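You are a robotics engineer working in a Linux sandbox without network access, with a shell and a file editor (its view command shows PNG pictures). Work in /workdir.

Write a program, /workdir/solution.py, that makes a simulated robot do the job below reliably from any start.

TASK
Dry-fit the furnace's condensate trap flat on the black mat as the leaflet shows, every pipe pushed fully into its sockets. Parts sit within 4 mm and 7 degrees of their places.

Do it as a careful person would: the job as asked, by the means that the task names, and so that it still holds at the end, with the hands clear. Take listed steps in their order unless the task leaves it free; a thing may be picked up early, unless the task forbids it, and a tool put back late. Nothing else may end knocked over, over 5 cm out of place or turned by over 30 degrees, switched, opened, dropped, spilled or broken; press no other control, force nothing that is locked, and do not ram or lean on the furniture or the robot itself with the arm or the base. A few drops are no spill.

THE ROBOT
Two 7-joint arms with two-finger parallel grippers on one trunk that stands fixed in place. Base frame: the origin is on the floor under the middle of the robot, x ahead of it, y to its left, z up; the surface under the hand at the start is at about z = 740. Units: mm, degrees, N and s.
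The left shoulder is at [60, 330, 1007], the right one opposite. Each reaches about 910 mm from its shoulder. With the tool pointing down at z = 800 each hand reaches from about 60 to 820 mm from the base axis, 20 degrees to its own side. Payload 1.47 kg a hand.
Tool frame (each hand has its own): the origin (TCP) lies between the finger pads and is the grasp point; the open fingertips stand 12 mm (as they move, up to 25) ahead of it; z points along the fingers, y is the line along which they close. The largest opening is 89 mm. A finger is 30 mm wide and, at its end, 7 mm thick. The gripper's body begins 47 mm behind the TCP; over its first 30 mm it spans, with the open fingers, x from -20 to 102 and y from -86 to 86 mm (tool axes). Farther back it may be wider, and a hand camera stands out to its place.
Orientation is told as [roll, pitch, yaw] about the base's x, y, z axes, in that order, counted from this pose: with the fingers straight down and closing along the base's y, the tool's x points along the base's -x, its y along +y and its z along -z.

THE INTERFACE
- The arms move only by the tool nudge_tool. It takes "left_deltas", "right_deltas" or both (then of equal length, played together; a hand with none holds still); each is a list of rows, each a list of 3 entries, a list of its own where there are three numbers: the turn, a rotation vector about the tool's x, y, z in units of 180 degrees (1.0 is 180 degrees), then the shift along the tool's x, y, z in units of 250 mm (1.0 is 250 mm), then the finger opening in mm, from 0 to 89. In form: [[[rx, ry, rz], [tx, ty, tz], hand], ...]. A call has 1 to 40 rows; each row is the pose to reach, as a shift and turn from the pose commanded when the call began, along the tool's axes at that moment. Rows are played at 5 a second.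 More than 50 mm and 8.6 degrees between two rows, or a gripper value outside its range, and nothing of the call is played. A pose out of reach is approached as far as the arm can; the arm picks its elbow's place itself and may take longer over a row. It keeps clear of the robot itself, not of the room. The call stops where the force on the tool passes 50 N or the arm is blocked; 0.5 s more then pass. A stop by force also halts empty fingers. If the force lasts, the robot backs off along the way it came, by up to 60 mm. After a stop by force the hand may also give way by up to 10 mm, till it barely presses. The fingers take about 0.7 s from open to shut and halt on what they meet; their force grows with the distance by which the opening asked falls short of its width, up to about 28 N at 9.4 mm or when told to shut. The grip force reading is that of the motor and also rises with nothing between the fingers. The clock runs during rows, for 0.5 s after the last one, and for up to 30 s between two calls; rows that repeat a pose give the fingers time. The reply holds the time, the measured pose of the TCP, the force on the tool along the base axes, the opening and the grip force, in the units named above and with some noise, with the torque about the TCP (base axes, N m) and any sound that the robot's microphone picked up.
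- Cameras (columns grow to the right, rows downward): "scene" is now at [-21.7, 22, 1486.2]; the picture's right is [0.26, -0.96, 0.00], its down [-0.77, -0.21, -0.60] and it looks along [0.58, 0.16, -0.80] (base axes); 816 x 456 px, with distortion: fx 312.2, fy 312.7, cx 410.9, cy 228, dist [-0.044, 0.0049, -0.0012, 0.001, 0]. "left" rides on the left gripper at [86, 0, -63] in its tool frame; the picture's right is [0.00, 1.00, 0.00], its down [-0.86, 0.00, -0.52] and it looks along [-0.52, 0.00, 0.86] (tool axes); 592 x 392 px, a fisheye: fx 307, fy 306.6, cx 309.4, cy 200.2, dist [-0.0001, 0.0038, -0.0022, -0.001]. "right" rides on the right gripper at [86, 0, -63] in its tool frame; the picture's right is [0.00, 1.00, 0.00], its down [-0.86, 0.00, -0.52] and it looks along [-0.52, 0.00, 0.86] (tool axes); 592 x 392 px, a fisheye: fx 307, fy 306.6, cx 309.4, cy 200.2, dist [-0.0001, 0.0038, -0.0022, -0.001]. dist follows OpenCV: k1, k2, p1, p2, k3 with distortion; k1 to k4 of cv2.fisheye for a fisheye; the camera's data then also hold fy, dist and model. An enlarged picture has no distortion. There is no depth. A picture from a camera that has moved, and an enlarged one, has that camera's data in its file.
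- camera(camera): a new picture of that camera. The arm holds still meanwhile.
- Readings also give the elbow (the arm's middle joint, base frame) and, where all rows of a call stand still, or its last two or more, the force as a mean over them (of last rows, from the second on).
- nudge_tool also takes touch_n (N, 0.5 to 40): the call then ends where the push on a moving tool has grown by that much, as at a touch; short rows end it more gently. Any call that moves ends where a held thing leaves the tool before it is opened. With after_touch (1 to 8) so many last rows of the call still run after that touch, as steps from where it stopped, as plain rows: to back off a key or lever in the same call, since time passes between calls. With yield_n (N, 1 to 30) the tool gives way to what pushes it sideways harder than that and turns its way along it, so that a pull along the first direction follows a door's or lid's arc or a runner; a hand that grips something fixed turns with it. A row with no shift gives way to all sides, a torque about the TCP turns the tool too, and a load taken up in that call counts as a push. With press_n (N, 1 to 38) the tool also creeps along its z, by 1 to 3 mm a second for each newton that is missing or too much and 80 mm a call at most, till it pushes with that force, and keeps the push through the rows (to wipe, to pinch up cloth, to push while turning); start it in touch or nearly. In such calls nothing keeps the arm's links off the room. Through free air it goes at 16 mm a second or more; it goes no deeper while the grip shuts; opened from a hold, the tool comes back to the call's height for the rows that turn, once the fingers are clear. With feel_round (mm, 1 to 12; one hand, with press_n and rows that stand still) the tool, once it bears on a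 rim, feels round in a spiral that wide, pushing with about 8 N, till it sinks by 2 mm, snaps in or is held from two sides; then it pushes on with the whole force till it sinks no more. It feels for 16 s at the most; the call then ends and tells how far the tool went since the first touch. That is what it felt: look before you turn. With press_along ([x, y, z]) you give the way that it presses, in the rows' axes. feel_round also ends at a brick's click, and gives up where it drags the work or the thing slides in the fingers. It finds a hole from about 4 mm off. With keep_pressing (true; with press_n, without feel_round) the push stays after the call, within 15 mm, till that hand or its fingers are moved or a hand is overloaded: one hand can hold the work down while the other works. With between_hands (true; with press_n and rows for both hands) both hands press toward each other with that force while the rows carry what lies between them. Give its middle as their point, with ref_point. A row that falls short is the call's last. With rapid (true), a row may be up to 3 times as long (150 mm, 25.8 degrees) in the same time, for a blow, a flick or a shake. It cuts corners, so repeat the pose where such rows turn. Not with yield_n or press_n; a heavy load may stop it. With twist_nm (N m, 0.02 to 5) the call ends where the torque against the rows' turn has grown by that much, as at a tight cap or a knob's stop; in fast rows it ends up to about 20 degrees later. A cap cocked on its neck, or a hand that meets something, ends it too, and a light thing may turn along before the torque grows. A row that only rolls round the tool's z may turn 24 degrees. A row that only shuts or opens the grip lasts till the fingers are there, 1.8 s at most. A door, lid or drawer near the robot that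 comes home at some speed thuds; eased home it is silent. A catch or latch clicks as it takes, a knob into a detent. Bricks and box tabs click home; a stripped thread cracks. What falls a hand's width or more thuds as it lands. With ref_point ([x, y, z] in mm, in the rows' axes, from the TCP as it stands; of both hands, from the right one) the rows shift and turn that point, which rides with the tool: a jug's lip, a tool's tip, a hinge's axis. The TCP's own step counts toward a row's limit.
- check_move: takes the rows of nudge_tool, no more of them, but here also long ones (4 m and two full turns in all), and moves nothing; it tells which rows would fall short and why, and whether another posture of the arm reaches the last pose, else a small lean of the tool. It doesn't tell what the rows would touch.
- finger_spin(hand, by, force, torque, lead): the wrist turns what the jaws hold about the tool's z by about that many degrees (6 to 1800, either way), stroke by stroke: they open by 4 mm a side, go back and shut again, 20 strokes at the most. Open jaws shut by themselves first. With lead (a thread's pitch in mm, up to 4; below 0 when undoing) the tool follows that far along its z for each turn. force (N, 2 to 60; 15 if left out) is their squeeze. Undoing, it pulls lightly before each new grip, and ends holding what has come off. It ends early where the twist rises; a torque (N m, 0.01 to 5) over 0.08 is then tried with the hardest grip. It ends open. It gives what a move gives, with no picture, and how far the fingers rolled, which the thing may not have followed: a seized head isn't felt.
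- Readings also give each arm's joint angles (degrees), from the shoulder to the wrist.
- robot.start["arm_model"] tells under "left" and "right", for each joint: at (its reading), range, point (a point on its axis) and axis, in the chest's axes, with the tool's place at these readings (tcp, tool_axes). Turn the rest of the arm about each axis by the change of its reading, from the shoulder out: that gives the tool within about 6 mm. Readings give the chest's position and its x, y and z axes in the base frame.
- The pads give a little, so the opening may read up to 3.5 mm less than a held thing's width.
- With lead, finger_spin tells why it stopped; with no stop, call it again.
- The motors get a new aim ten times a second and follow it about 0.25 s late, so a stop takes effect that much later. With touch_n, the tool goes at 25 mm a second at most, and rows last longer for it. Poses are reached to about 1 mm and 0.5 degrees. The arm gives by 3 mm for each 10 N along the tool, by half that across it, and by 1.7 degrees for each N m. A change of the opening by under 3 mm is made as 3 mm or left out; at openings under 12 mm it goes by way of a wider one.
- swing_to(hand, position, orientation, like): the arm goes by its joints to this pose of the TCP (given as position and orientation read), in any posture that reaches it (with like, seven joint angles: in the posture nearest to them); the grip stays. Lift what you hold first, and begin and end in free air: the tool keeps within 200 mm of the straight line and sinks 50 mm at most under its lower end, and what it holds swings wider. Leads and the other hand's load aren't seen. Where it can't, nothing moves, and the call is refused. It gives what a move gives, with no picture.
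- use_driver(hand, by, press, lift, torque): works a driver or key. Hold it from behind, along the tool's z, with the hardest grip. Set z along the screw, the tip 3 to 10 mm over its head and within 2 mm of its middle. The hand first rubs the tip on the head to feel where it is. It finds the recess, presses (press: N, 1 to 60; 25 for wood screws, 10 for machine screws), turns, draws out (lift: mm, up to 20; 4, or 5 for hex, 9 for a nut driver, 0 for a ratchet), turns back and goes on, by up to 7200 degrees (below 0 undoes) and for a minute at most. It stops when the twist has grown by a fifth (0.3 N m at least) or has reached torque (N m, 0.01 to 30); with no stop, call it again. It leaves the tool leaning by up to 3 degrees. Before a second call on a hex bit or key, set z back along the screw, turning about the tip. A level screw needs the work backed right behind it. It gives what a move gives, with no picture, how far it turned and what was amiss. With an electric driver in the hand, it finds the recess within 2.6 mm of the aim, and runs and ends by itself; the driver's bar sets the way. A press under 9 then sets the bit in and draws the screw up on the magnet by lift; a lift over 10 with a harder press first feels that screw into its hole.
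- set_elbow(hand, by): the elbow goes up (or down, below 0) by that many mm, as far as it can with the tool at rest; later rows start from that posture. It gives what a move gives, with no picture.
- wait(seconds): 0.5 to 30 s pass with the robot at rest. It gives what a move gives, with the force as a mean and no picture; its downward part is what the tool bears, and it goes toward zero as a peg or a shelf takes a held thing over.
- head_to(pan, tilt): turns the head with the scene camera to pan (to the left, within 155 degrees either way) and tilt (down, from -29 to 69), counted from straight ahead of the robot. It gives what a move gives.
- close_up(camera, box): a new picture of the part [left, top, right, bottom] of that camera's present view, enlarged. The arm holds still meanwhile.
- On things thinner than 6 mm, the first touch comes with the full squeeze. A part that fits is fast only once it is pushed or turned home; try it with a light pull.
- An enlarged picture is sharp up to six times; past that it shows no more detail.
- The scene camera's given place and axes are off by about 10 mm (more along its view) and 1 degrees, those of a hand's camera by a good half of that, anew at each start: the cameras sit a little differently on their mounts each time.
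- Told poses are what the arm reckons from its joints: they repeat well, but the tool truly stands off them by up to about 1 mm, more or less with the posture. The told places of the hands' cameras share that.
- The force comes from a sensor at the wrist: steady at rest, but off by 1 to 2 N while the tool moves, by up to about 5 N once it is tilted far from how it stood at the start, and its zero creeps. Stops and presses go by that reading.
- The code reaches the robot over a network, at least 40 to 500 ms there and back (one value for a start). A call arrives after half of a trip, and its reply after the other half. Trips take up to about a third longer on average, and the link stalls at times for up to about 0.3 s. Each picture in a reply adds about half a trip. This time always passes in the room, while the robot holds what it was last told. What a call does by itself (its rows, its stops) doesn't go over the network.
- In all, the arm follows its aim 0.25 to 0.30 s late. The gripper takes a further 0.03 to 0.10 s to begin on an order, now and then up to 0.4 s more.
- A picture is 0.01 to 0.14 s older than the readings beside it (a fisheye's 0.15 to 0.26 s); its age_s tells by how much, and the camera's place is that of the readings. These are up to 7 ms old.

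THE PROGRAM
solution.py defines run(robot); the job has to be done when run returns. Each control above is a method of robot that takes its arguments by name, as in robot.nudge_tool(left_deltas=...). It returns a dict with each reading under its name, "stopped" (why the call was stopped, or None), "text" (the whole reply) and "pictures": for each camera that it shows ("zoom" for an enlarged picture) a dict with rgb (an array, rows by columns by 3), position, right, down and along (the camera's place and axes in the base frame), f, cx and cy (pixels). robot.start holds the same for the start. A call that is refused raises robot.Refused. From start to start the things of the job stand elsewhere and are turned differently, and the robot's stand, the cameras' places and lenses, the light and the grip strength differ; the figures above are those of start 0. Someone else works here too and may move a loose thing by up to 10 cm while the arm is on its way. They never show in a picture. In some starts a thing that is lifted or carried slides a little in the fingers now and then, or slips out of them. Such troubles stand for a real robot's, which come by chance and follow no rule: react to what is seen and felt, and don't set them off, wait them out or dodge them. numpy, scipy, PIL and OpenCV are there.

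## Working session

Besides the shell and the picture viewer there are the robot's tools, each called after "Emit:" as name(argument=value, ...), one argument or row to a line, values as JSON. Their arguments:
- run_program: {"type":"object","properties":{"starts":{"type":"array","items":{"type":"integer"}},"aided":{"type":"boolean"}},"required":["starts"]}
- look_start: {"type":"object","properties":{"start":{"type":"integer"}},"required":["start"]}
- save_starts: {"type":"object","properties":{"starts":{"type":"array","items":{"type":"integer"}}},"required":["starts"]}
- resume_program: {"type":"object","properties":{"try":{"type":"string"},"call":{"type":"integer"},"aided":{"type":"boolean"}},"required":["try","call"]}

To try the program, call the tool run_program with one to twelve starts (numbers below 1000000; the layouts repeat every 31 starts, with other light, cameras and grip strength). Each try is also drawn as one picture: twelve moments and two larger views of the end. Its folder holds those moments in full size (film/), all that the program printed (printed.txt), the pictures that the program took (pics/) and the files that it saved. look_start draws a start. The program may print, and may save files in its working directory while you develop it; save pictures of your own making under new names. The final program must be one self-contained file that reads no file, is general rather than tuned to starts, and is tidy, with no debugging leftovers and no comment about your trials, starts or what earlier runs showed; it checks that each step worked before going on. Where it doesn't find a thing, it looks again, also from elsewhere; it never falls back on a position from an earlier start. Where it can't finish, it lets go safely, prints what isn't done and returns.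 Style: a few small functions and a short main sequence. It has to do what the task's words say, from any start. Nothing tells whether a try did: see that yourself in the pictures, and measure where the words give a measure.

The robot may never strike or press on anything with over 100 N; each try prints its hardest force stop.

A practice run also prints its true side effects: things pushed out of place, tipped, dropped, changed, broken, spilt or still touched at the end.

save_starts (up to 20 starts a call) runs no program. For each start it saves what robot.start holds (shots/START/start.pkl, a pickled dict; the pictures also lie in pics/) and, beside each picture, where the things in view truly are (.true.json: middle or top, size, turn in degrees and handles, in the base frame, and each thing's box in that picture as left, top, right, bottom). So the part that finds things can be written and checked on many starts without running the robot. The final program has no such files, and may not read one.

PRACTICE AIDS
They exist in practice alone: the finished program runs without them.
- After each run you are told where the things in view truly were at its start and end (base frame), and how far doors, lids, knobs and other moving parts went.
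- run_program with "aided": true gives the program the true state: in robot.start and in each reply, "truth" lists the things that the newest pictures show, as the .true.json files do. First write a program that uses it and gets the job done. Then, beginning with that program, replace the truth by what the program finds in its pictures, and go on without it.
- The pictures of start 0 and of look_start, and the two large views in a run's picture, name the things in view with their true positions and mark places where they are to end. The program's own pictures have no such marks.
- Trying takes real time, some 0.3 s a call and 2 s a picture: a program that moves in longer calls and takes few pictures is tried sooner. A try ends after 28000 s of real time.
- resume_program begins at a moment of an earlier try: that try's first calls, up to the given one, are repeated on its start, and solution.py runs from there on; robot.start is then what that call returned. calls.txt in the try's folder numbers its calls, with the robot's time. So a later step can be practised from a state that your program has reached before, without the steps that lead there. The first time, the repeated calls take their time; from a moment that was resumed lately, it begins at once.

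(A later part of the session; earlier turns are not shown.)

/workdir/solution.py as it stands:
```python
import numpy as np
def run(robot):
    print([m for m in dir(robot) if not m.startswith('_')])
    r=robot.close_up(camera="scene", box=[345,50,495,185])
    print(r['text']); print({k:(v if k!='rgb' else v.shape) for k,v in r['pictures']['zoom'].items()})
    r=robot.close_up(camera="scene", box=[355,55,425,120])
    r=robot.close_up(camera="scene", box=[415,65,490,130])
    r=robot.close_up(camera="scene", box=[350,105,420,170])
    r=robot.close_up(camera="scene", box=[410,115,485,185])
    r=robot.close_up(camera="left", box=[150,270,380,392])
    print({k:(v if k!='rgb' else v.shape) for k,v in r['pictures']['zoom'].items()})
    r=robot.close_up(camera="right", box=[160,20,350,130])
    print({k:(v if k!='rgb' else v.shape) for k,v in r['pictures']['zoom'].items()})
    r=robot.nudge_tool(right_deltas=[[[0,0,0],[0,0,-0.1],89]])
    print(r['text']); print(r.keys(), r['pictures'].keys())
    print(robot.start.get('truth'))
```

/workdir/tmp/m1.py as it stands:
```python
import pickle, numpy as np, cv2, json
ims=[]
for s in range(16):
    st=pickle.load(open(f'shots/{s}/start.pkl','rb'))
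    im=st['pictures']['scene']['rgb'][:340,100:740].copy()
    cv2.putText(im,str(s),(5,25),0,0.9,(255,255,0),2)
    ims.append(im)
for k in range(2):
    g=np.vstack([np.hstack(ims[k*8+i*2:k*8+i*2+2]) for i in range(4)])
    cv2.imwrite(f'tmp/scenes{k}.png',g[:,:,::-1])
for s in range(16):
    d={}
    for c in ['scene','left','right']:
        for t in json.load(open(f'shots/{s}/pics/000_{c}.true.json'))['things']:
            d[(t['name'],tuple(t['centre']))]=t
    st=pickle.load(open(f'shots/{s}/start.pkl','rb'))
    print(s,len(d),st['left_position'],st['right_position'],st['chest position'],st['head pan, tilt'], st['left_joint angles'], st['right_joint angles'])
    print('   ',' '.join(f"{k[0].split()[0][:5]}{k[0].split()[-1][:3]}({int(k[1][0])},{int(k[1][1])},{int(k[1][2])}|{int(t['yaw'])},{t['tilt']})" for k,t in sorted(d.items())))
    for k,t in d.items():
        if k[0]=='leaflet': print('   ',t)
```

View /workdir/tmp/scenes0.png

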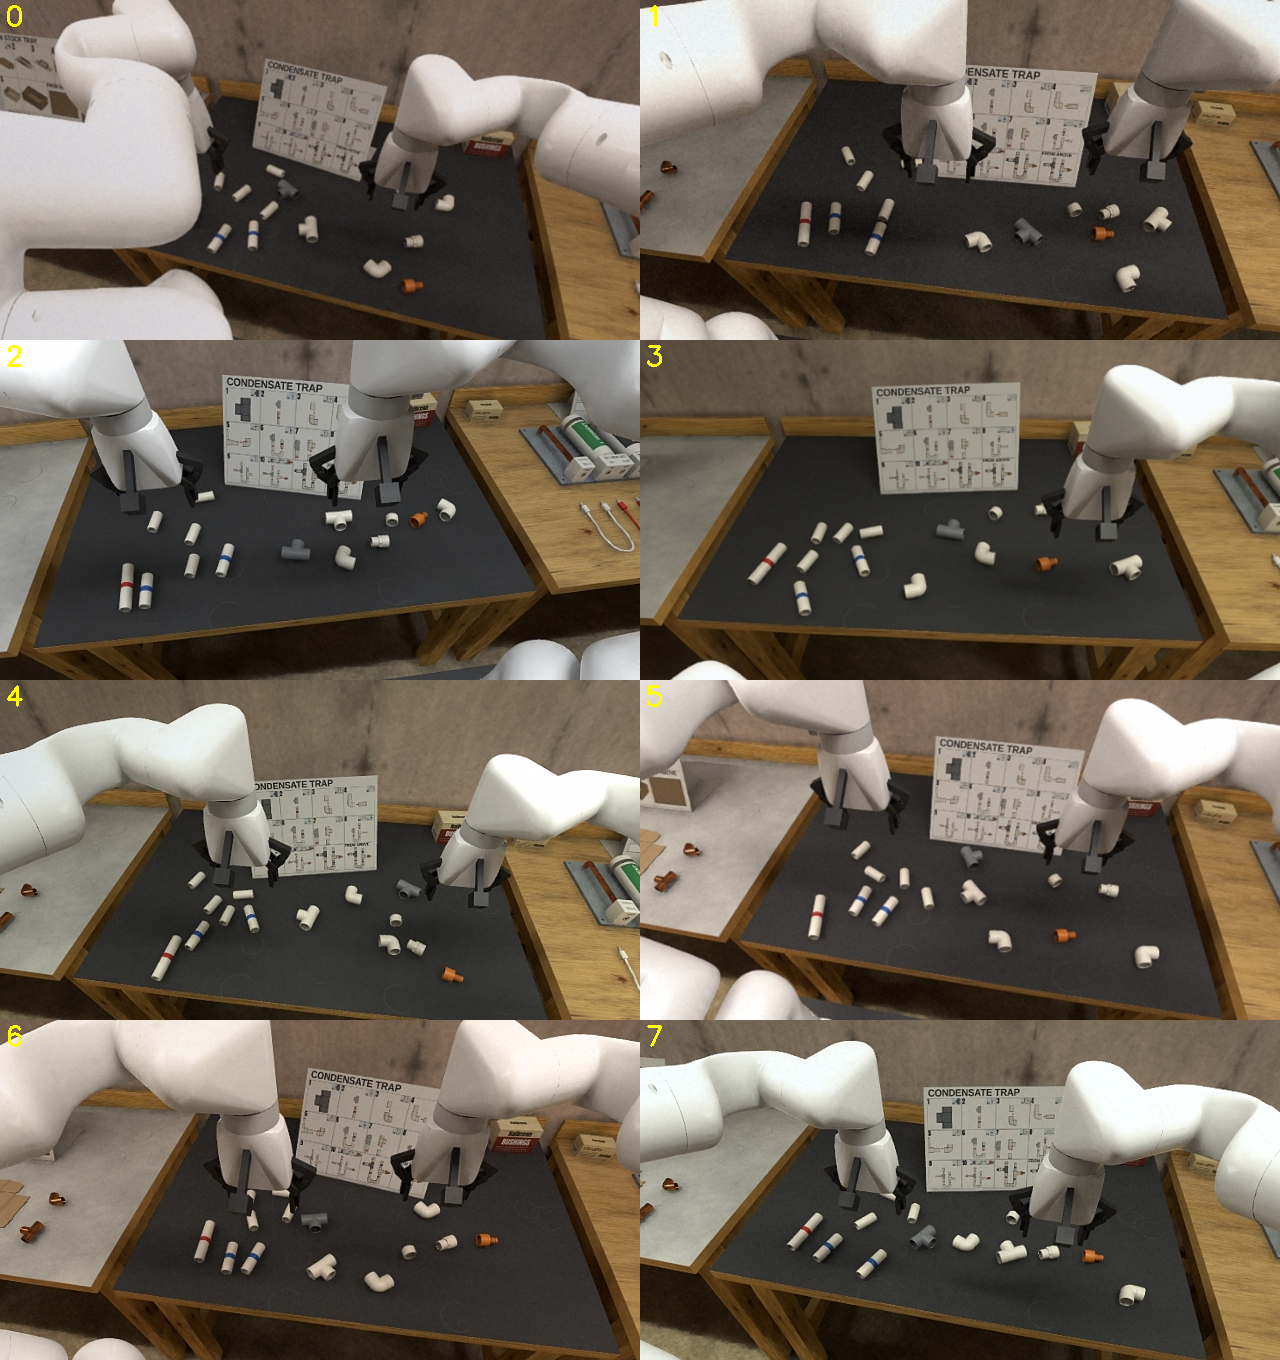

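View /workdir/tmp/scenes1.png

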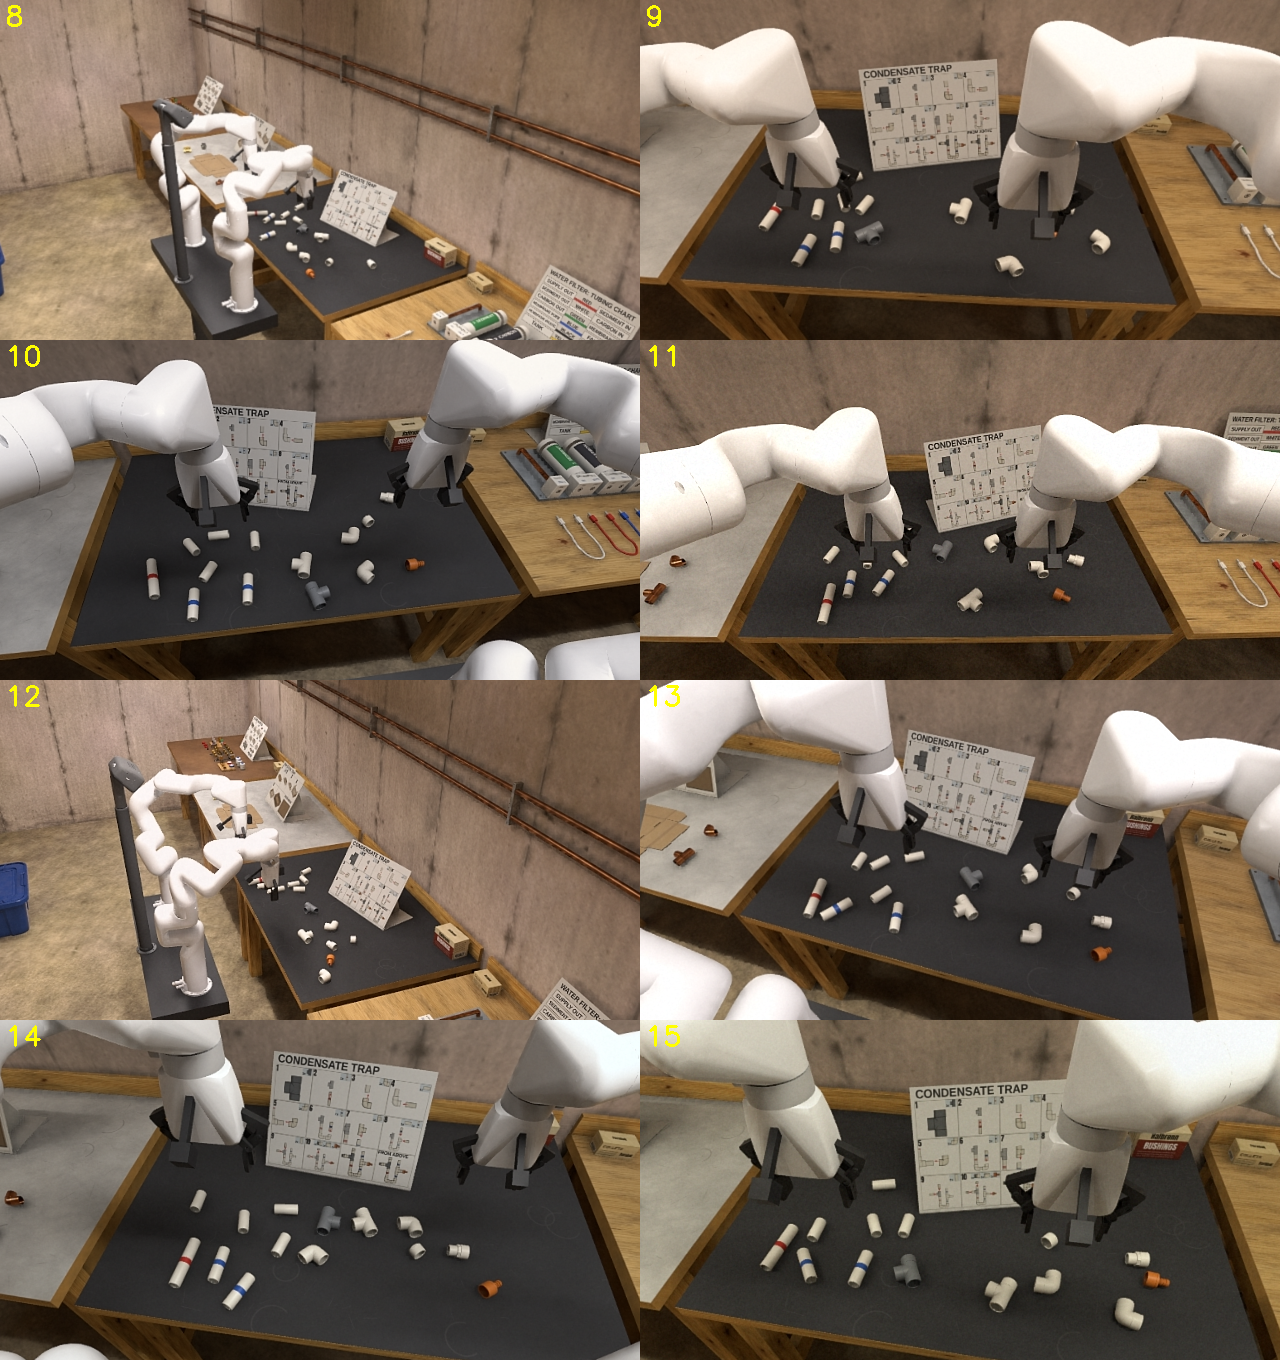

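```bash
cd /workdir; sed -i "s/st\['head pan, tilt'\]/st.get('head pan, tilt')/; s/for s in range(16):\n    d={}/XX/" tmp/m1.py; python3 tmp/m1.py | tail -n +18 | cut -c1-620; python3 - <<'E'
import pickle
for s in range(16):
    st=pickle.load(open(f'/workdir/shots/{s}/start.pkl','rb'))
    print(s,[(c,p['rgb'].shape[:2],p['f'],p['cx'],p['cy'],p.get('model'),list(p.get('dist',[]))[:2]) for c,p in st['pictures'].items() if c!='right'], [ round(float(x),1) for x in (st['pictures']['left']['position']-st['left_position'])],[ round(float(x),1) for x in (st['pictures']['right']['position']-st['right_position'])], st['pictures']['right']['along'])
E
python3 - <<'E'
import cv2, numpy as np
ims=[cv2.imread(f'/workdir/runs/003_start0/pics/00{i}_zoom.png') for i in (2,3,4)]
cv2.imwrite('/workdir/tmp/leaf.png',np.vstack(ims))
E
```

```text
8 14 [378.7, 266.5, 1097.6] [483.9, -117.4, 1048.6] [0.1, -0.1, 1006.9] None [45.6, -33.3, -24.2, 122.5, -13.0, 88.3, -154.5] [22.4, -1.1, 4.2, 104.7, 0.1, 76.4, -153.4]
    cleancap(564,-221,757|-64,91) greytee(614,145,757|-56,0) hosebar(432,-274,757|-92,90) longpip(475,451,753|-112,90) mediupip(419,179,753|-79,90) mediupip(514,363,753|-58,90) shortpip(544,280,753|-115,90) shortpip(612,355,753|-63,90) shortpip(644,260,753|9,90) shortpip(732,409,753|-75,90) threaada(732,-333,757|-99,90) trapelb(468,-4,757|-25,0) trapelb(482,-119,757|141,0) whitetee(656,19,757|-131,0)
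9 14 [446.8, 259.7, 1027.6] [378.5, -102.2, 1065.4] [-0.0, -0.2, 1007.0] [3.3, 48.8] [73.3, -29.4, -51.4, 122.9, -23.4, 77.6, -148.8] [49.0, -17.4, -11.4, 118.1, -3.4, 79.0, -141.2]
    cleancap(770,-162,757|-113,91) greytee(587,241,757|-143,0) hosebar(626,-233,757|-121,90) longpip(657,533,753|-98,90) mediupip(527,403,753|-98,90) mediupip(576,329,753|-82,90) shortpip(672,412,753|-82,90) shortpip(697,281,753|-110,90) shortpip(706,344,753|-65,90) shortpip(809,345,753|34,90) threaada(719,-297,757|-109,90) trapelb(507,-124,757|114,0) trapelb(596,-366,757|45,0) whitetee(689,6,757|78,0)
10 14 [451.1, 103.3, 1021.8] [432.3, -316.0, 1038.0] [0.1, 0.0, 1006.9] [-8.2, 54.7] [27.5, -5.0, 2.5, 113.4, 0.2, 71.6, -150.1] [63.5, -34.3, -47.7, 124.5, -25.0, 81.1, -154.6]
    cleancap(639,-296,757|-68,91) greytee(391,-100,757|-76,0) hosebar(454,-393,757|-89,90) longpip(504,359,753|-77,90) mediupip(404,236,753|-89,90) mediupip(435,91,753|-92,90) shortpip(508,203,753|-118,90) shortpip(606,67,753|-88,90) shortpip(607,259,753|-55,90) shortpip(643,178,753|2,90) threaada(740,-388,757|-112,90) trapelb(446,-244,757|-146,0) trapelb(583,-227,757|-15,0) whitetee(495,-65,757|77,0)
11 14 [440.5, 141.5, 1026.6] [427.4, -177.5, 1018.4] [-0.1, -0.1, 1006.9] [0.9, 50.8] [40.3, -10.6, -12.8, 118.2, -2.5, 72.2, -151.6] [82.0, -26.1, -50.2, 123.6, -20.5, 74.8, -139.5]
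    cleancap(747,-245,757|-94,91) greytee(683,31,757|69,0) hosebar(496,-327,757|-123,90) longpip(479,364,753|-88,90) mediupip(550,311,753|-88,90) mediupip(555,207,753|-114,90) shortpip(648,273,753|-81,90) shortpip(652,165,753|-52,90) shortpip(671,398,753|-110,90) shortpip(774,153,753|14,90) threaada(637,-404,757|-112,90) trapelb(603,-278,757|91,0) trapelb(717,-139,757|-153,0) whitetee(481,-62,757|-138,0)
12 14 [404.1, 225.4, 1087.5] [434.9, -159.0, 1014.2] [-0.0, 0.1, 1007.0] None [36.3, -23.8, -15.2, 119.4, -6.1, 83.7, -156.9] [83.1, -21.4, -51.1, 121.9, -17.2, 72.7, -140.7]
    cleancap(778,-260,757|-115,91) greytee(683,51,757|-161,0) hosebar(625,-369,757|-116,90) longpip(533,410,753|-83,90) mediupip(548,350,753|-92,90) mediupip(582,288,753|-87,90) shortpip(686,312,753|-88,90) shortpip(697,253,753|-107,90) shortpip(753,339,753|7,90) shortpip(792,422,753|-64,90) threaada(671,-267,757|-67,90) trapelb(565,-458,757|111,0) trapelb(726,-125,757|52,0) whitetee(591,-160,757|8,0)
13 14 [381.6, 261.8, 1095.8] [455.2, -83.2, 1038.2] [-0.1, -0.0, 1007.1] [16.3, 53.1] [82.8, -48.5, -43.1, 120.3, -31.3, 97.8, -133.7] [26.6, -2.6, 5.2, 108.2, 0.2, 74.5, -148.2]
    cleancap(670,-162,757|-124,91) greytee(644,139,757|-47,0) hosebar(488,-248,757|-52,90) longpip(438,560,753|-79,90) mediupip(420,480,753|-124,90) mediupip(442,307,753|-76,90) shortpip(506,381,753|-120,90) shortpip(611,503,753|-91,90) shortpip(623,437,753|-125,90) shortpip(681,341,753|33,90) threaada(589,-243,757|-88,90) trapelb(492,-62,757|8,0) trapelb(709,-25,757|46,0) whitetee(524,135,757|134,0)
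14 14 [406.0, 222.3, 1097.6] [532.6, -239.0, 1000.0] [-0.0, 0.1, 1006.9] [7.8, 54.9] [36.4, -23.1, -14.9, 117.3, -5.8, 85.1, -156.9] [-70.2, 26.1, 93.6, 109.0, -27.1, 74.5, -148.5]
    cleancap(526,-162,757|-54,91) greytee(587,56,757|-96,0) hosebar(449,-328,757|-54,90) longpip(417,380,753|-93,90) mediupip(360,233,753|-112,90) mediupip(422,298,753|-91,90) shortpip(499,165,753|-104,90) shortpip(558,273,753|-79,90) shortpip(609,411,753|-89,90) shortpip(614,173,753|7,90) threaada(539,-260,757|-91,90) trapelb(478,83,757|140,0) trapelb(602,-146,757|103,0) whitetee(594,-28,757|114,0)
15 14 [368.3, 280.3, 1097.6] [386.0, -66.8, 1070.5] [0.0, 0.0, 1006.9] [10.1, 51.1] [58.1, -40.4, -32.0, 123.6, -20.1, 92.1, -148.1] [37.2, -11.7, 1.5, 112.4, 0.3, 79.3, -141.3]
    cleancap(636,-99,757|-129,91) greytee(492,213,757|115,0) hosebar(556,-333,757|-98,90) longpip(516,530,753|-96,90) mediupip(475,444,753|-55,90) mediupip(487,319,753|-93,90) shortpip(583,463,753|-90,90) shortpip(619,326,753|-63,90) shortpip(631,248,753|-91,90) shortpip(769,344,753|17,90) threaada(612,-297,757|-86,90) trapelb(459,-262,757|-106,0) trapelb(513,-97,757|-4,0) whitetee(470,5,757|71,0)
0 [('scene', (456, 816), 312.2, 410.9, 228.0, 'radial', [np.float64(-0.044), np.float64(0.0049)]), ('left', (392, 592), 307.0, 309.4, 200.2, 'fisheye', [np.float64(-0.0001), np.float64(0.0038)])] [-87.4, 0.4, 63.7] [-85.9, 0.2, 61.8] [ 5.178e-01  6.000e-04 -8.555e-01]
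1 [('scene', (456, 816), 347.7, 410.9, 228.0, 'radial', [np.float64(-0.044), np.float64(0.0049)]), ('left', (392, 592), 307.0, 309.4, 200.2, 'fisheye', [np.float64(-0.0001), np.float64(0.0038)])] [-85.9, 0.5, 63.4] [-86.3, -0.5, 62.2] [ 0.5183 -0.0018 -0.8552]
2 [('scene', (456, 816), 342.4, 410.9, 228.0, 'radial', [np.float64(-0.044), np.float64(0.0049)]), ('left', (392, 592), 307.0, 309.4, 200.2, 'fisheye', [np.float64(-0.0001), np.float64(0.0038)])] [-87.1, -0.7, 63.6] [-85.7, 0.1, 61.9] [ 0.5179  0.0012 -0.8554]
3 [('scene', (456, 816), 381.3, 410.9, 228.0, 'radial', [np.float64(-0.044), np.float64(0.0049)]), ('left', (392, 592), 307.0, 309.4, 200.2, 'fisheye', [np.float64(-0.0001), np.float64(0.0038)])] [-88.1, 0.5, 62.9] [-85.9, -0.7, 61.7] [ 5.167e-01 -1.000e-04 -8.562e-01]
4 [('scene', (456, 816), 322.4, 410.9, 228.0, 'radial', [np.float64(-0.044), np.float64(0.0049)]), ('left', (392, 592), 307.0, 309.4, 200.2, 'fisheye', [np.float64(-0.0001), np.float64(0.0038)])] [-86.0, -0.6, 63.6] [-86.0, -0.2, 62.3] [ 0.5162  0.0018 -0.8564]
5 [('scene', (456, 816), 327.4, 410.9, 228.0, 'radial', [np.float64(-0.044), np.float64(0.0049)]), ('left', (392, 592), 307.0, 309.4, 200.2, 'fisheye', [np.float64(-0.0001), np.float64(0.0038)])] [-87.0, -0.8, 63.5] [-85.8, -0.2, 62.2] [ 0.5193  0.0014 -0.8546]
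6 [('scene', (456, 816), 348.5, 410.9, 228.0, 'radial', [np.float64(-0.044), np.float64(0.0049)]), ('left', (392, 592), 307.0, 309.4, 200.2, 'fisheye', [np.float64(-0.0001), np.float64(0.0038)])] [-85.8, -0.8, 63.4] [-86.5, 0.5, 62.0] [ 0.5166 -0.0014 -0.8562]
7 [('scene', (456, 816), 374.3, 410.9, 228.0, 'radial', [np.float64(-0.044), np.float64(0.0049)]), ('left', (392, 592), 307.0, 309.4, 200.2, 'fisheye', [np.float64(-0.0001), np.float64(0.0038)])] [-85.6, 0.6, 63.4] [-86.7, -0.4, 61.9] [ 0.5172 -0.0011 -0.8558]
8 [('scene', (456, 816), 583.8, 410.9, 228.0, 'radial', [np.float64(-0.044), np.float64(0.0049)]), ('left', (392, 592), 307.0, 309.4, 200.2, 'fisheye', [np.float64(-0.0001), np.float64(0.0038)])] [-85.9, -0.8, 63.4] [-86.4, 0.3, 62.4] [ 0.5154 -0.     -0.857 ]
9 [('scene', (456, 816), 354.8, 410.9, 228.0, 'radial', [np.float64(-0.044), np.float64(0.0049)]), ('left', (392, 592), 307.0, 309.4, 200.2, 'fisheye', [np.float64(-0.0001), np.float64(0.0038)])] [-86.7, 0.4, 63.3] [-86.0, -0.6, 62.0] [ 5.177e-01 -6.000e-04 -8.556e-01]
10 [('scene', (456, 816), 310.6, 410.9, 228.0, 'radial', [np.float64(-0.044), np.float64(0.0049)]), ('left', (392, 592), 307.0, 309.4, 200.2, 'fisheye', [np.float64(-0.0001), np.float64(0.0038)])] [-86.0, 0.9, 63.8] [-86.6, -0.7, 61.8] [ 5.170e-01 -2.000e-04 -8.561e-01]
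11 [('scene', (456, 816), 304.2, 410.9, 228.0, 'radial', [np.float64(-0.044), np.float64(0.0049)]), ('left', (392, 592), 307.0, 309.4, 200.2, 'fisheye', [np.float64(-0.0001), np.float64(0.0038)])] [-86.9, 0.8, 63.5] [-85.8, -0.6, 62.2] [ 5.169e-01  5.000e-04 -8.560e-01]
12 [('scene', (456, 816), 583.8, 410.9, 228.0, 'radial', [np.float64(-0.044), np.float64(0.0049)]), ('left', (392, 592), 307.0, 309.4, 200.2, 'fisheye', [np.float64(-0.0001), np.float64(0.0038)])] [-86.1, -1.0, 63.6] [-86.0, 0.5, 62.0] [ 5.180e-01  7.000e-04 -8.554e-01]
13 [('scene', (456, 816), 324.9, 410.9, 228.0, 'radial', [np.float64(-0.044), np.float64(0.0049)]), ('left', (392, 592), 307.0, 309.4, 200.2, 'fisheye', [np.float64(-0.0001), np.float64(0.0038)])] [-86.3, -1.3, 62.5] [-85.7, 0.2, 62.1] [ 0.5175 -0.0013 -0.8557]
14 [('scene', (456, 816), 369.0, 410.9, 228.0, 'radial', [np.float64(-0.044), np.float64(0.0049)]), ('left', (392, 592), 307.0, 309.4, 200.2, 'fisheye', [np.float64(-0.0001), np.float64(0.0038)])] [-86.2, 0.9, 63.3] [-86.7, -0.6, 61.9] [ 0.5175  0.0016 -0.8558]
15 [('scene', (456, 816), 402.9, 410.9, 228.0, 'radial', [np.float64(-0.044), np.float64(0.0049)]), ('left', (392, 592), 307.0, 309.4, 200.2, 'fisheye', [np.float64(-0.0001), np.float64(0.0038)])] [-85.3, 0.5, 63.4] [-86.6, 0.2, 61.9] [ 5.172e-01 -6.000e-04 -8.559e-01]
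```

View /workdir/tmp/leaf.png

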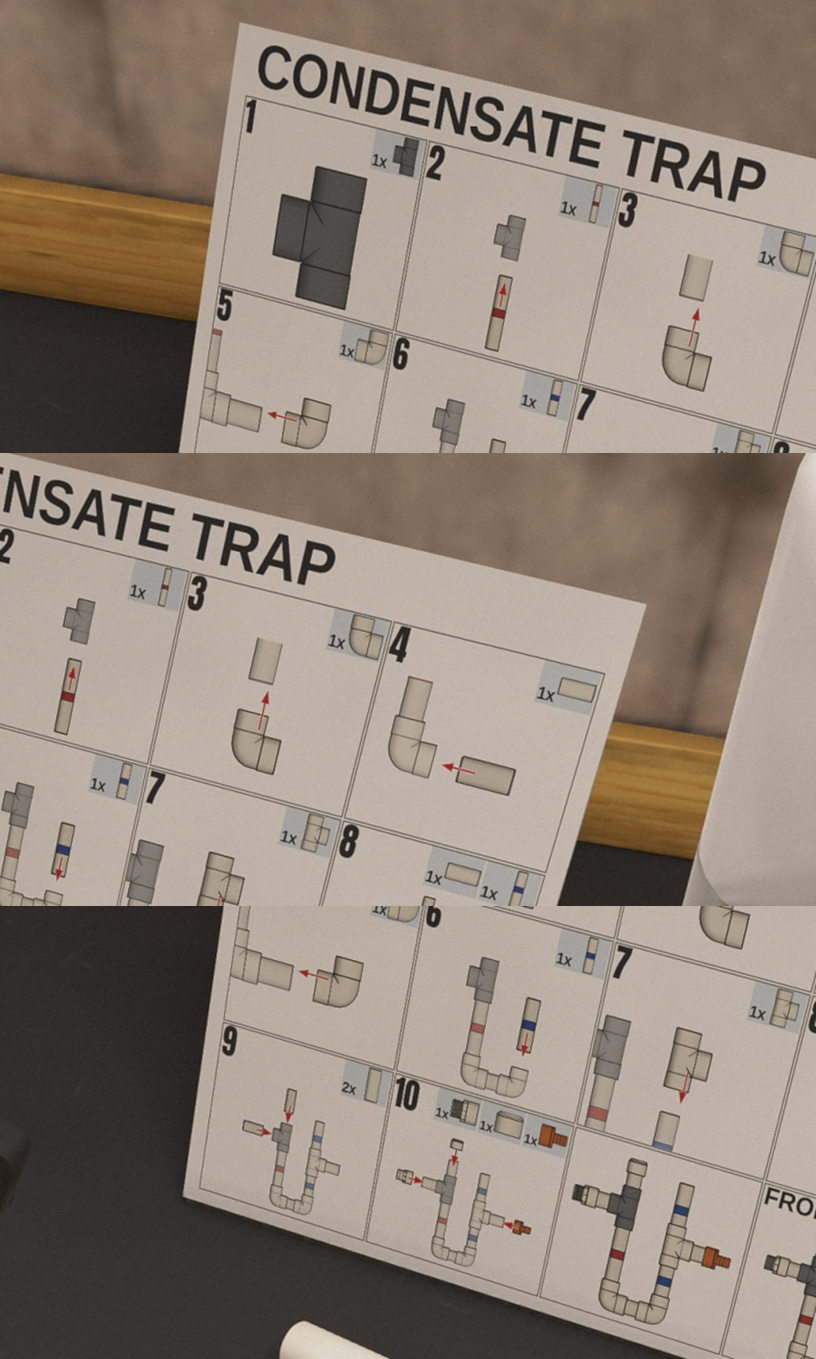

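```bash
cd /workdir; cat > lib0.py <<'E'
import numpy as np, pickle
from scipy.spatial.transform import Rotation as Rot
np.set_printoptions(precision=2,suppress=True,linewidth=160)
R0=np.diag([-1.,1,-1])
def frame(p=(0,0,0),R=np.eye(3)):
    T=np.eye(4);T[:3,:3]=R;T[:3,3]=p;return T
def rot(ax,a): return Rot.from_euler(ax,a,degrees=True).as_matrix()
def inv(T): return np.linalg.inv(T)
def unit(a): return np.array([np.cos(np.radians(a)),np.sin(np.radians(a)),0])
def tool(p,h,lean=0): return frame(p,rot('z',h-180)@R0@rot('y',-lean))
def wrap(a): return (a+180)%360-180
def told(r,h): return frame(r[h+'_position'],rot('xyz',r[h+'_orientation'])@R0)
def heading(T): return np.degrees(np.arctan2(T[1,1],T[0,1]))+90
def lean_of(T): return np.degrees(np.arctan2(-T[2,0],-T[2,2]))
class Arm:
    def __init__(s,start,h):
        m=start['arm_model'][h]; s.h=h
        C=frame(start['chest position'],np.array(start['chest axes']).T)
        s.q0=np.array(m['at']);s.rng=np.array(m['range'])
        s.pt=np.array(m['point'])@C[:3,:3].T+C[:3,3]; ax=np.array(m['axis'])@C[:3,:3].T
        s.ax=ax/np.linalg.norm(ax,axis=1)[:,None]
        s.T0=C@frame(m['tcp'],Rot.from_matrix(np.array(m['tool_axes']).T).as_matrix())
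    def fk(s,q):
        Rs=Rot.from_rotvec(s.ax*np.radians(np.array(q)-s.q0)[:,None]).as_matrix()
        T=np.eye(4);P=[];A=[]
        for R,p,a in zip(Rs,s.pt,s.ax):
            P.append(T[:3,:3]@p+T[:3,3]);A.append(T[:3,:3]@a)
            T=T@frame(p-R@p,R)
        return T@s.T0,np.array(P),np.array(A)
    def ik(s,T,q,pref=None):
        q=np.array(q,float)
        for i in range(100):
            F,P,A=s.fk(q)
            e=np.r_[(T[:3,3]-F[:3,3])/300,Rot.from_matrix(T[:3,:3]@F[:3,:3].T).as_rotvec()]
            J=np.c_[np.cross(A,F[:3,3]-P)/300,A].T
            Ji=J.T@np.linalg.inv(J@J.T+1e-3*np.eye(6))
            d=Ji@e
            if pref is not None and i<60:
                g=np.radians(np.array(pref)-q)*np.array([1,0,1,0,0,0,0]); d=d+0.3*(g-Ji@(J@g))
            d*=min(1,0.3/np.abs(d).max())
            q=np.clip(q+np.degrees(d),s.rng[:,0]+3,s.rng[:,1]-3)
        return q,np.linalg.norm(e)*300
class Rig:
    def __init__(s,robot):
        s.robot=robot;s.r=robot.start;s.log=[]
        s.open={h:min(89,round(s.r[h+'_opening']+0.2)) if s.r[h+'_gripper_force']<5 else 0 for h in('left','right')}
    def T(s,h): return told(s.r,h)
    def rows(s,h,goal,op,step=45,turn=None,n=None):
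        T=s.T(h);h0=heading(T)
        dh=wrap(heading(goal)-h0) if turn is None else turn
        Rm=rot('z',dh)@T[:3,:3]; rest=Rot.from_matrix(Rm.T@goal[:3,:3]).as_rotvec()
        if n is None: n=int(max(1,np.ceil(np.linalg.norm(goal[:3,3]-T[:3,3])/step),np.ceil((abs(dh)+np.degrees(np.linalg.norm(rest)))/8.3)))
        out=[]
        for k in range(1,n+1):
            f=k/n;R=rot('z',dh*f)@T[:3,:3]@Rot.from_rotvec(rest*f).as_matrix()
            D=inv(T)@frame(T[:3,3]+(goal[:3,3]-T[:3,3])*f,R)
            out.append([(Rot.from_matrix(D[:3,:3]).as_rotvec()/np.pi).tolist(),(D[:3,3]/250).tolist(),float(op)])
        return out
    def move(s,h,goal,op=None,step=45,turn=None,hold=0,fine=0,**kw):
        if op is not None: s.open[h]=op
        rows=s.rows(h,goal,s.open[h],step,turn)
        rows+=rows[-1:]*hold
        if len(rows)>40:
            s.r=s.robot.nudge_tool(**{h+'_deltas':rows[:30]},**kw)
            return s.move(h,goal,op,step,None,hold,fine,**kw)
        s.r=s.robot.nudge_tool(**{h+'_deltas':rows},**kw)
        if s.r['stopped']: print('  stopped:',s.r['stopped'])
        for i in range(fine):
            s.r=s.robot.nudge_tool(**{h+'_deltas':s.rows(h,goal,s.open[h])*2})
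        return s.r
    def rel(s,h,ds,op=None,**kw):
        if op is not None: s.open[h]=op
        R=s.T(h)[:3,:3]
        s.r=s.robot.nudge_tool(**{h+'_deltas':[[[0,0,0],(R.T@np.array(d,float)/250).tolist(),float(s.open[h])] for d in ds]},**kw)
        return s.r
    def grip(s,h,op): return s.rel(h,[(0,0,0)]*2,op)
    def swing(s,h,T,like=None):
        o=Rot.from_matrix(T[:3,:3]@R0).as_euler('xyz',degrees=True)
        kw={} if like is None else {'like':[float(x) for x in like]}
        s.r=s.robot.swing_to(hand=h,position=T[:3,3].tolist(),orientation=o.tolist(),**kw);return s.r
    def show(s,h,tag=''):
        r=s.r;T=s.T(h)
        print(f"{tag} t{r['time_s']} {h[0]} p{T[:3,3]} h{heading(T):.1f} l{lean_of(T):.1f} r{np.degrees(T[2,1]):.1f} F{r[h+'_wrist_force']} M{r[h+'_moment']} o{r[h+'_opening']} g{r[h+'_gripper_force']}",r['stopped'] or '')
    def extra(s):
        keys=('time_s','left_','right_','chest','head','right joints','left joints')
        return [l for l in s.r['text'].split('\n') if not l.startswith(keys)]
    def pic(s,cam,box=None):
        r=s.robot.camera(camera=cam) if box is None else s.robot.close_up(camera=cam,box=box)
        p=dict(list(r['pictures'].values())[0]);p['cam']=cam;p['state']={k:v for k,v in s.r.items() if k not in('pictures','truth')};p['truth']=r.get('truth');p['reply']={k:v for k,v in r.items() if k not in('pictures','truth')}
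        s.log.append(p);return p
    def save(s,name='log.pkl'): pickle.dump(s.log,open(name,'wb'))
E
cat > exp.py <<'E'
def run(robot):
    import os,time
    print(os.getcwd(),os.path.exists('/workdir/lib0.py'))
    t0=time.time()
    g=Rig(robot); A={h:Arm(robot.start,h) for h in('left','right')}
    # finger tip reach versus opening
    g.move('right',tool((380,-150,900),180),fine=1); g.show('right')
    for op in (89,70,60,53,45,33,26,0):
        g.move('right',tool((380,-150,776),180),op=op,hold=3); g.show('right',f'op{op}')
        g.rel('right',[(0,0,-k) for k in range(1,36)],touch_n=3); g.show('right','  touch')
        g.r=robot.wait(seconds=0.5); g.show('right','  rest')
        g.rel('right',[(0,0,12)])
    print('real',time.time()-t0)
    for ln in (15,):
      for op in (33,):
        g.move('right',tool((380,-150,785),180,ln),op=op,hold=3); g.show('right',f'op{op}')
        g.rel('right',[(0,0,-k) for k in range(1,36)],touch_n=3); g.show('right','  touch')
        g.r=robot.wait(seconds=0.5); g.show('right','  rest')
        g.rel('right',[(0,0,12)])
    g.move('right',tool((380,-150,900),180))
    for op in (89,53,33,0):
        g.grip('right',op);g.pic('right')
    print('real',time.time()-t0)
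    # back to back
    for h,y,hd in(('right',-150,270),('left',150,90)):
        T=tool((450,y,900),hd,15)
        q0=np.array(g.r[h+'_joint angles']); q0[6]=100
        best=min((A[h].ik(T,np.r_[20,0,20,100,0,80,j7],pref=[20,0,20,0,0,0,0]) for j7 in(-120,120)),key=lambda x:x[1])
        print(h,best)
        try: g.swing(h,T,best[0])
        except robot.Refused as e: print('refused',e)
        g.show(h);print(g.r[h+'_joint angles'],g.extra())
    g.grip('right',33);g.grip('left',33)
    g.move('right',tool((450,-15,900),270,15));g.show('right');print(g.r['right_joint angles'],g.extra())
    for y in (100,60,45,35,25,18):
        T=tool((450,y,900),90,15)
        c=robot.check_move(left_deltas=g.rows('left',T,33));print(c['text'],[k for k in c])
        g.move('left',T,touch_n=5);g.show('left');print(g.r['left_joint angles'],g.extra())
    g.pic('scene');g.pic('left');g.pic('right');g.pic('scene',[300,80,500,260])
    print('real',time.time()-t0)
    g.save()
E
cat lib0.py exp.py > solution.py
```

```text
(no output)
```

Emit:
run_program(
  starts=[2],
  aided=true,
)

```text
start 2: the program ran to its end; ended at 119 s after 68 calls; force stops 0; side effects: none; picture: runs/004_start2/film.png
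truly, at the start (base frame, mm): grey trap tee middle [514.0, -33.0, 757.0], turned -14.0 degrees; long drain pipe middle [459.0, 397.0, 753.0], turned -84.0 degrees; trap elbow middle [474.0, -154.0, 757.0], turned -118.0 degrees; short drain pipe middle [608.0, 244.0, 753.0], turned -105.0 degrees; trap elbow middle [606.0, -473.0, 757.0], turned 42.0 degrees; medium drain pipe middle [442.0, 347.0, 753.0], turned -87.0 degrees; white trap tee middle [606.0, -161.0, 757.0], turned -180.0 degrees; medium drain pipe middle [510.0, 154.0, 753.0], turned -104.0 degrees; short drain pipe middle [503.0, 238.0, 753.0], turned -99.0 degrees; hose barb middle [583.0, -387.0, 757.0], turned -56.0 degrees; short drain pipe middle [670.0, 354.0, 753.0], turned -98.0 degrees; cleanout cap middle [589.0, -308.0, 757.0], turned -104.0 degrees; short drain pipe middle [749.0, 222.0, 753.0], turned 7.0 degrees; threaded adapter middle [516.0, -255.0, 757.0], turned -94.0 degrees
truly, at the end (base frame, mm): grey trap tee middle [514.0, -33.0, 757.0], turned -14.0 degrees; long drain pipe middle [459.0, 397.0, 753.0], turned -84.0 degrees; trap elbow middle [474.0, -154.0, 757.0], turned -118.0 degrees; short drain pipe middle [608.0, 244.0, 753.0], turned -105.0 degrees; trap elbow middle [606.0, -473.0, 757.0], turned 42.0 degrees; medium drain pipe middle [442.0, 347.0, 753.0], turned -87.0 degrees; white trap tee middle [606.0, -161.0, 757.0], turned -180.0 degrees; medium drain pipe middle [510.0, 154.0, 753.0], turned -104.0 degrees; short drain pipe middle [503.0, 238.0, 753.0], turned -99.0 degrees; hose barb middle [583.0, -387.0, 757.0], turned -56.0 degrees; short drain pipe middle [670.0, 354.0, 753.0], turned -98.0 degrees; cleanout cap middle [589.0, -308.0, 757.0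], turned -104.0 degrees; short drain pipe middle [749.0, 222.0, 753.0], turned 7.0 degrees; threaded adapter middle [516.0, -255.0, 757.0], turned -94.0 degrees; leaflet middle [839.0, -67.0, 873.0], turned -107.0 degrees
4, -0.01] o32.8 g0.1 
[18.8, 2.6, 12.7, 128.3, 18.8, 43.0, 108.5] []
every row is in reach ['stopped', 'text', 'every row is in reach', 'truth', 'pictures']
  stopped: stopped in row 1 (left hand): the force on the tool changed by as much as was asked (hand on the other arm); the commanded pose now lies on the row's line, as far along as the tool got
 t113.3 l p[450.9  42.7 900.2] h90.3 l15.6 r-0.3 F[-0.5, 1.4, 0.2] M[-0.16, -0.08, -0.01] o32.8 g0.1 stopped in row 1 (left hand): the force on the tool changed by as much as was asked (hand on the other arm); the commanded pose now lies on the row's line, as far along as the tool got
[19.0, 2.7, 12.9, 128.2, 18.9, 42.5, 109.0] ["stopped in row 1 (left hand): the force on the tool changed by as much as was asked (hand on the other arm); the commanded pose now lies on the row's line, as far along as the tool got"]
every row is in reach ['stopped', 'text', 'every row is in reach', 'truth', 'pictures']
  stopped: stopped in row 1 (left hand): the force on the tool changed by as much as was asked (hand on the other arm); the commanded pose now lies on the row's line, as far along as the tool got
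 t115.1 l p[450.2  41.6 899.5] h90.5 l15.3 r-0.3 F[-0.2, 0.2, -0.1] M[-0.03, -0.05, 0.0] o32.8 g0.0 stopped in row 1 (left hand): the force on the tool changed by as much as was asked (hand on the other arm); the commanded pose now lies on the row's line, as far along as the tool got
[19.1, 2.9, 13.1, 128.2, 18.5, 42.4, 109.7] ["stopped in row 1 (left hand): the force on the tool changed by as much as was asked (hand on the other arm); the commanded pose now lies on the row's line, as far along as the tool got"]
every row is in reach ['stopped', 'text', 'every row is in reach', 'truth', 'pictures']
  stopped: stopped in row 1 (left hand): the force on the tool changed by as much as was asked (hand on the other arm); the commanded pose now lies on the row's line, as far along as the tool got
 t116.8 l p[450.5  38.3 898.9] h90.3 l15.1 r-0.4 F[-0.2, -0.1, 0.0] M[0.01, -0.05, -0.01] o32.8 g0.0 stopped in row 1 (left hand): the force on the tool changed by as much as was asked (hand on the other arm); the commanded pose now lies on the row's line, as far along as the tool got
[19.3, 3.4, 13.2, 127.6, 18.1, 42.5, 110.2] ["stopped in row 1 (left hand): the force on the tool changed by as much as was asked (hand on the other arm); the commanded pose now lies on the row's line, as far along as the tool got"]
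real 63.93136954307556
```

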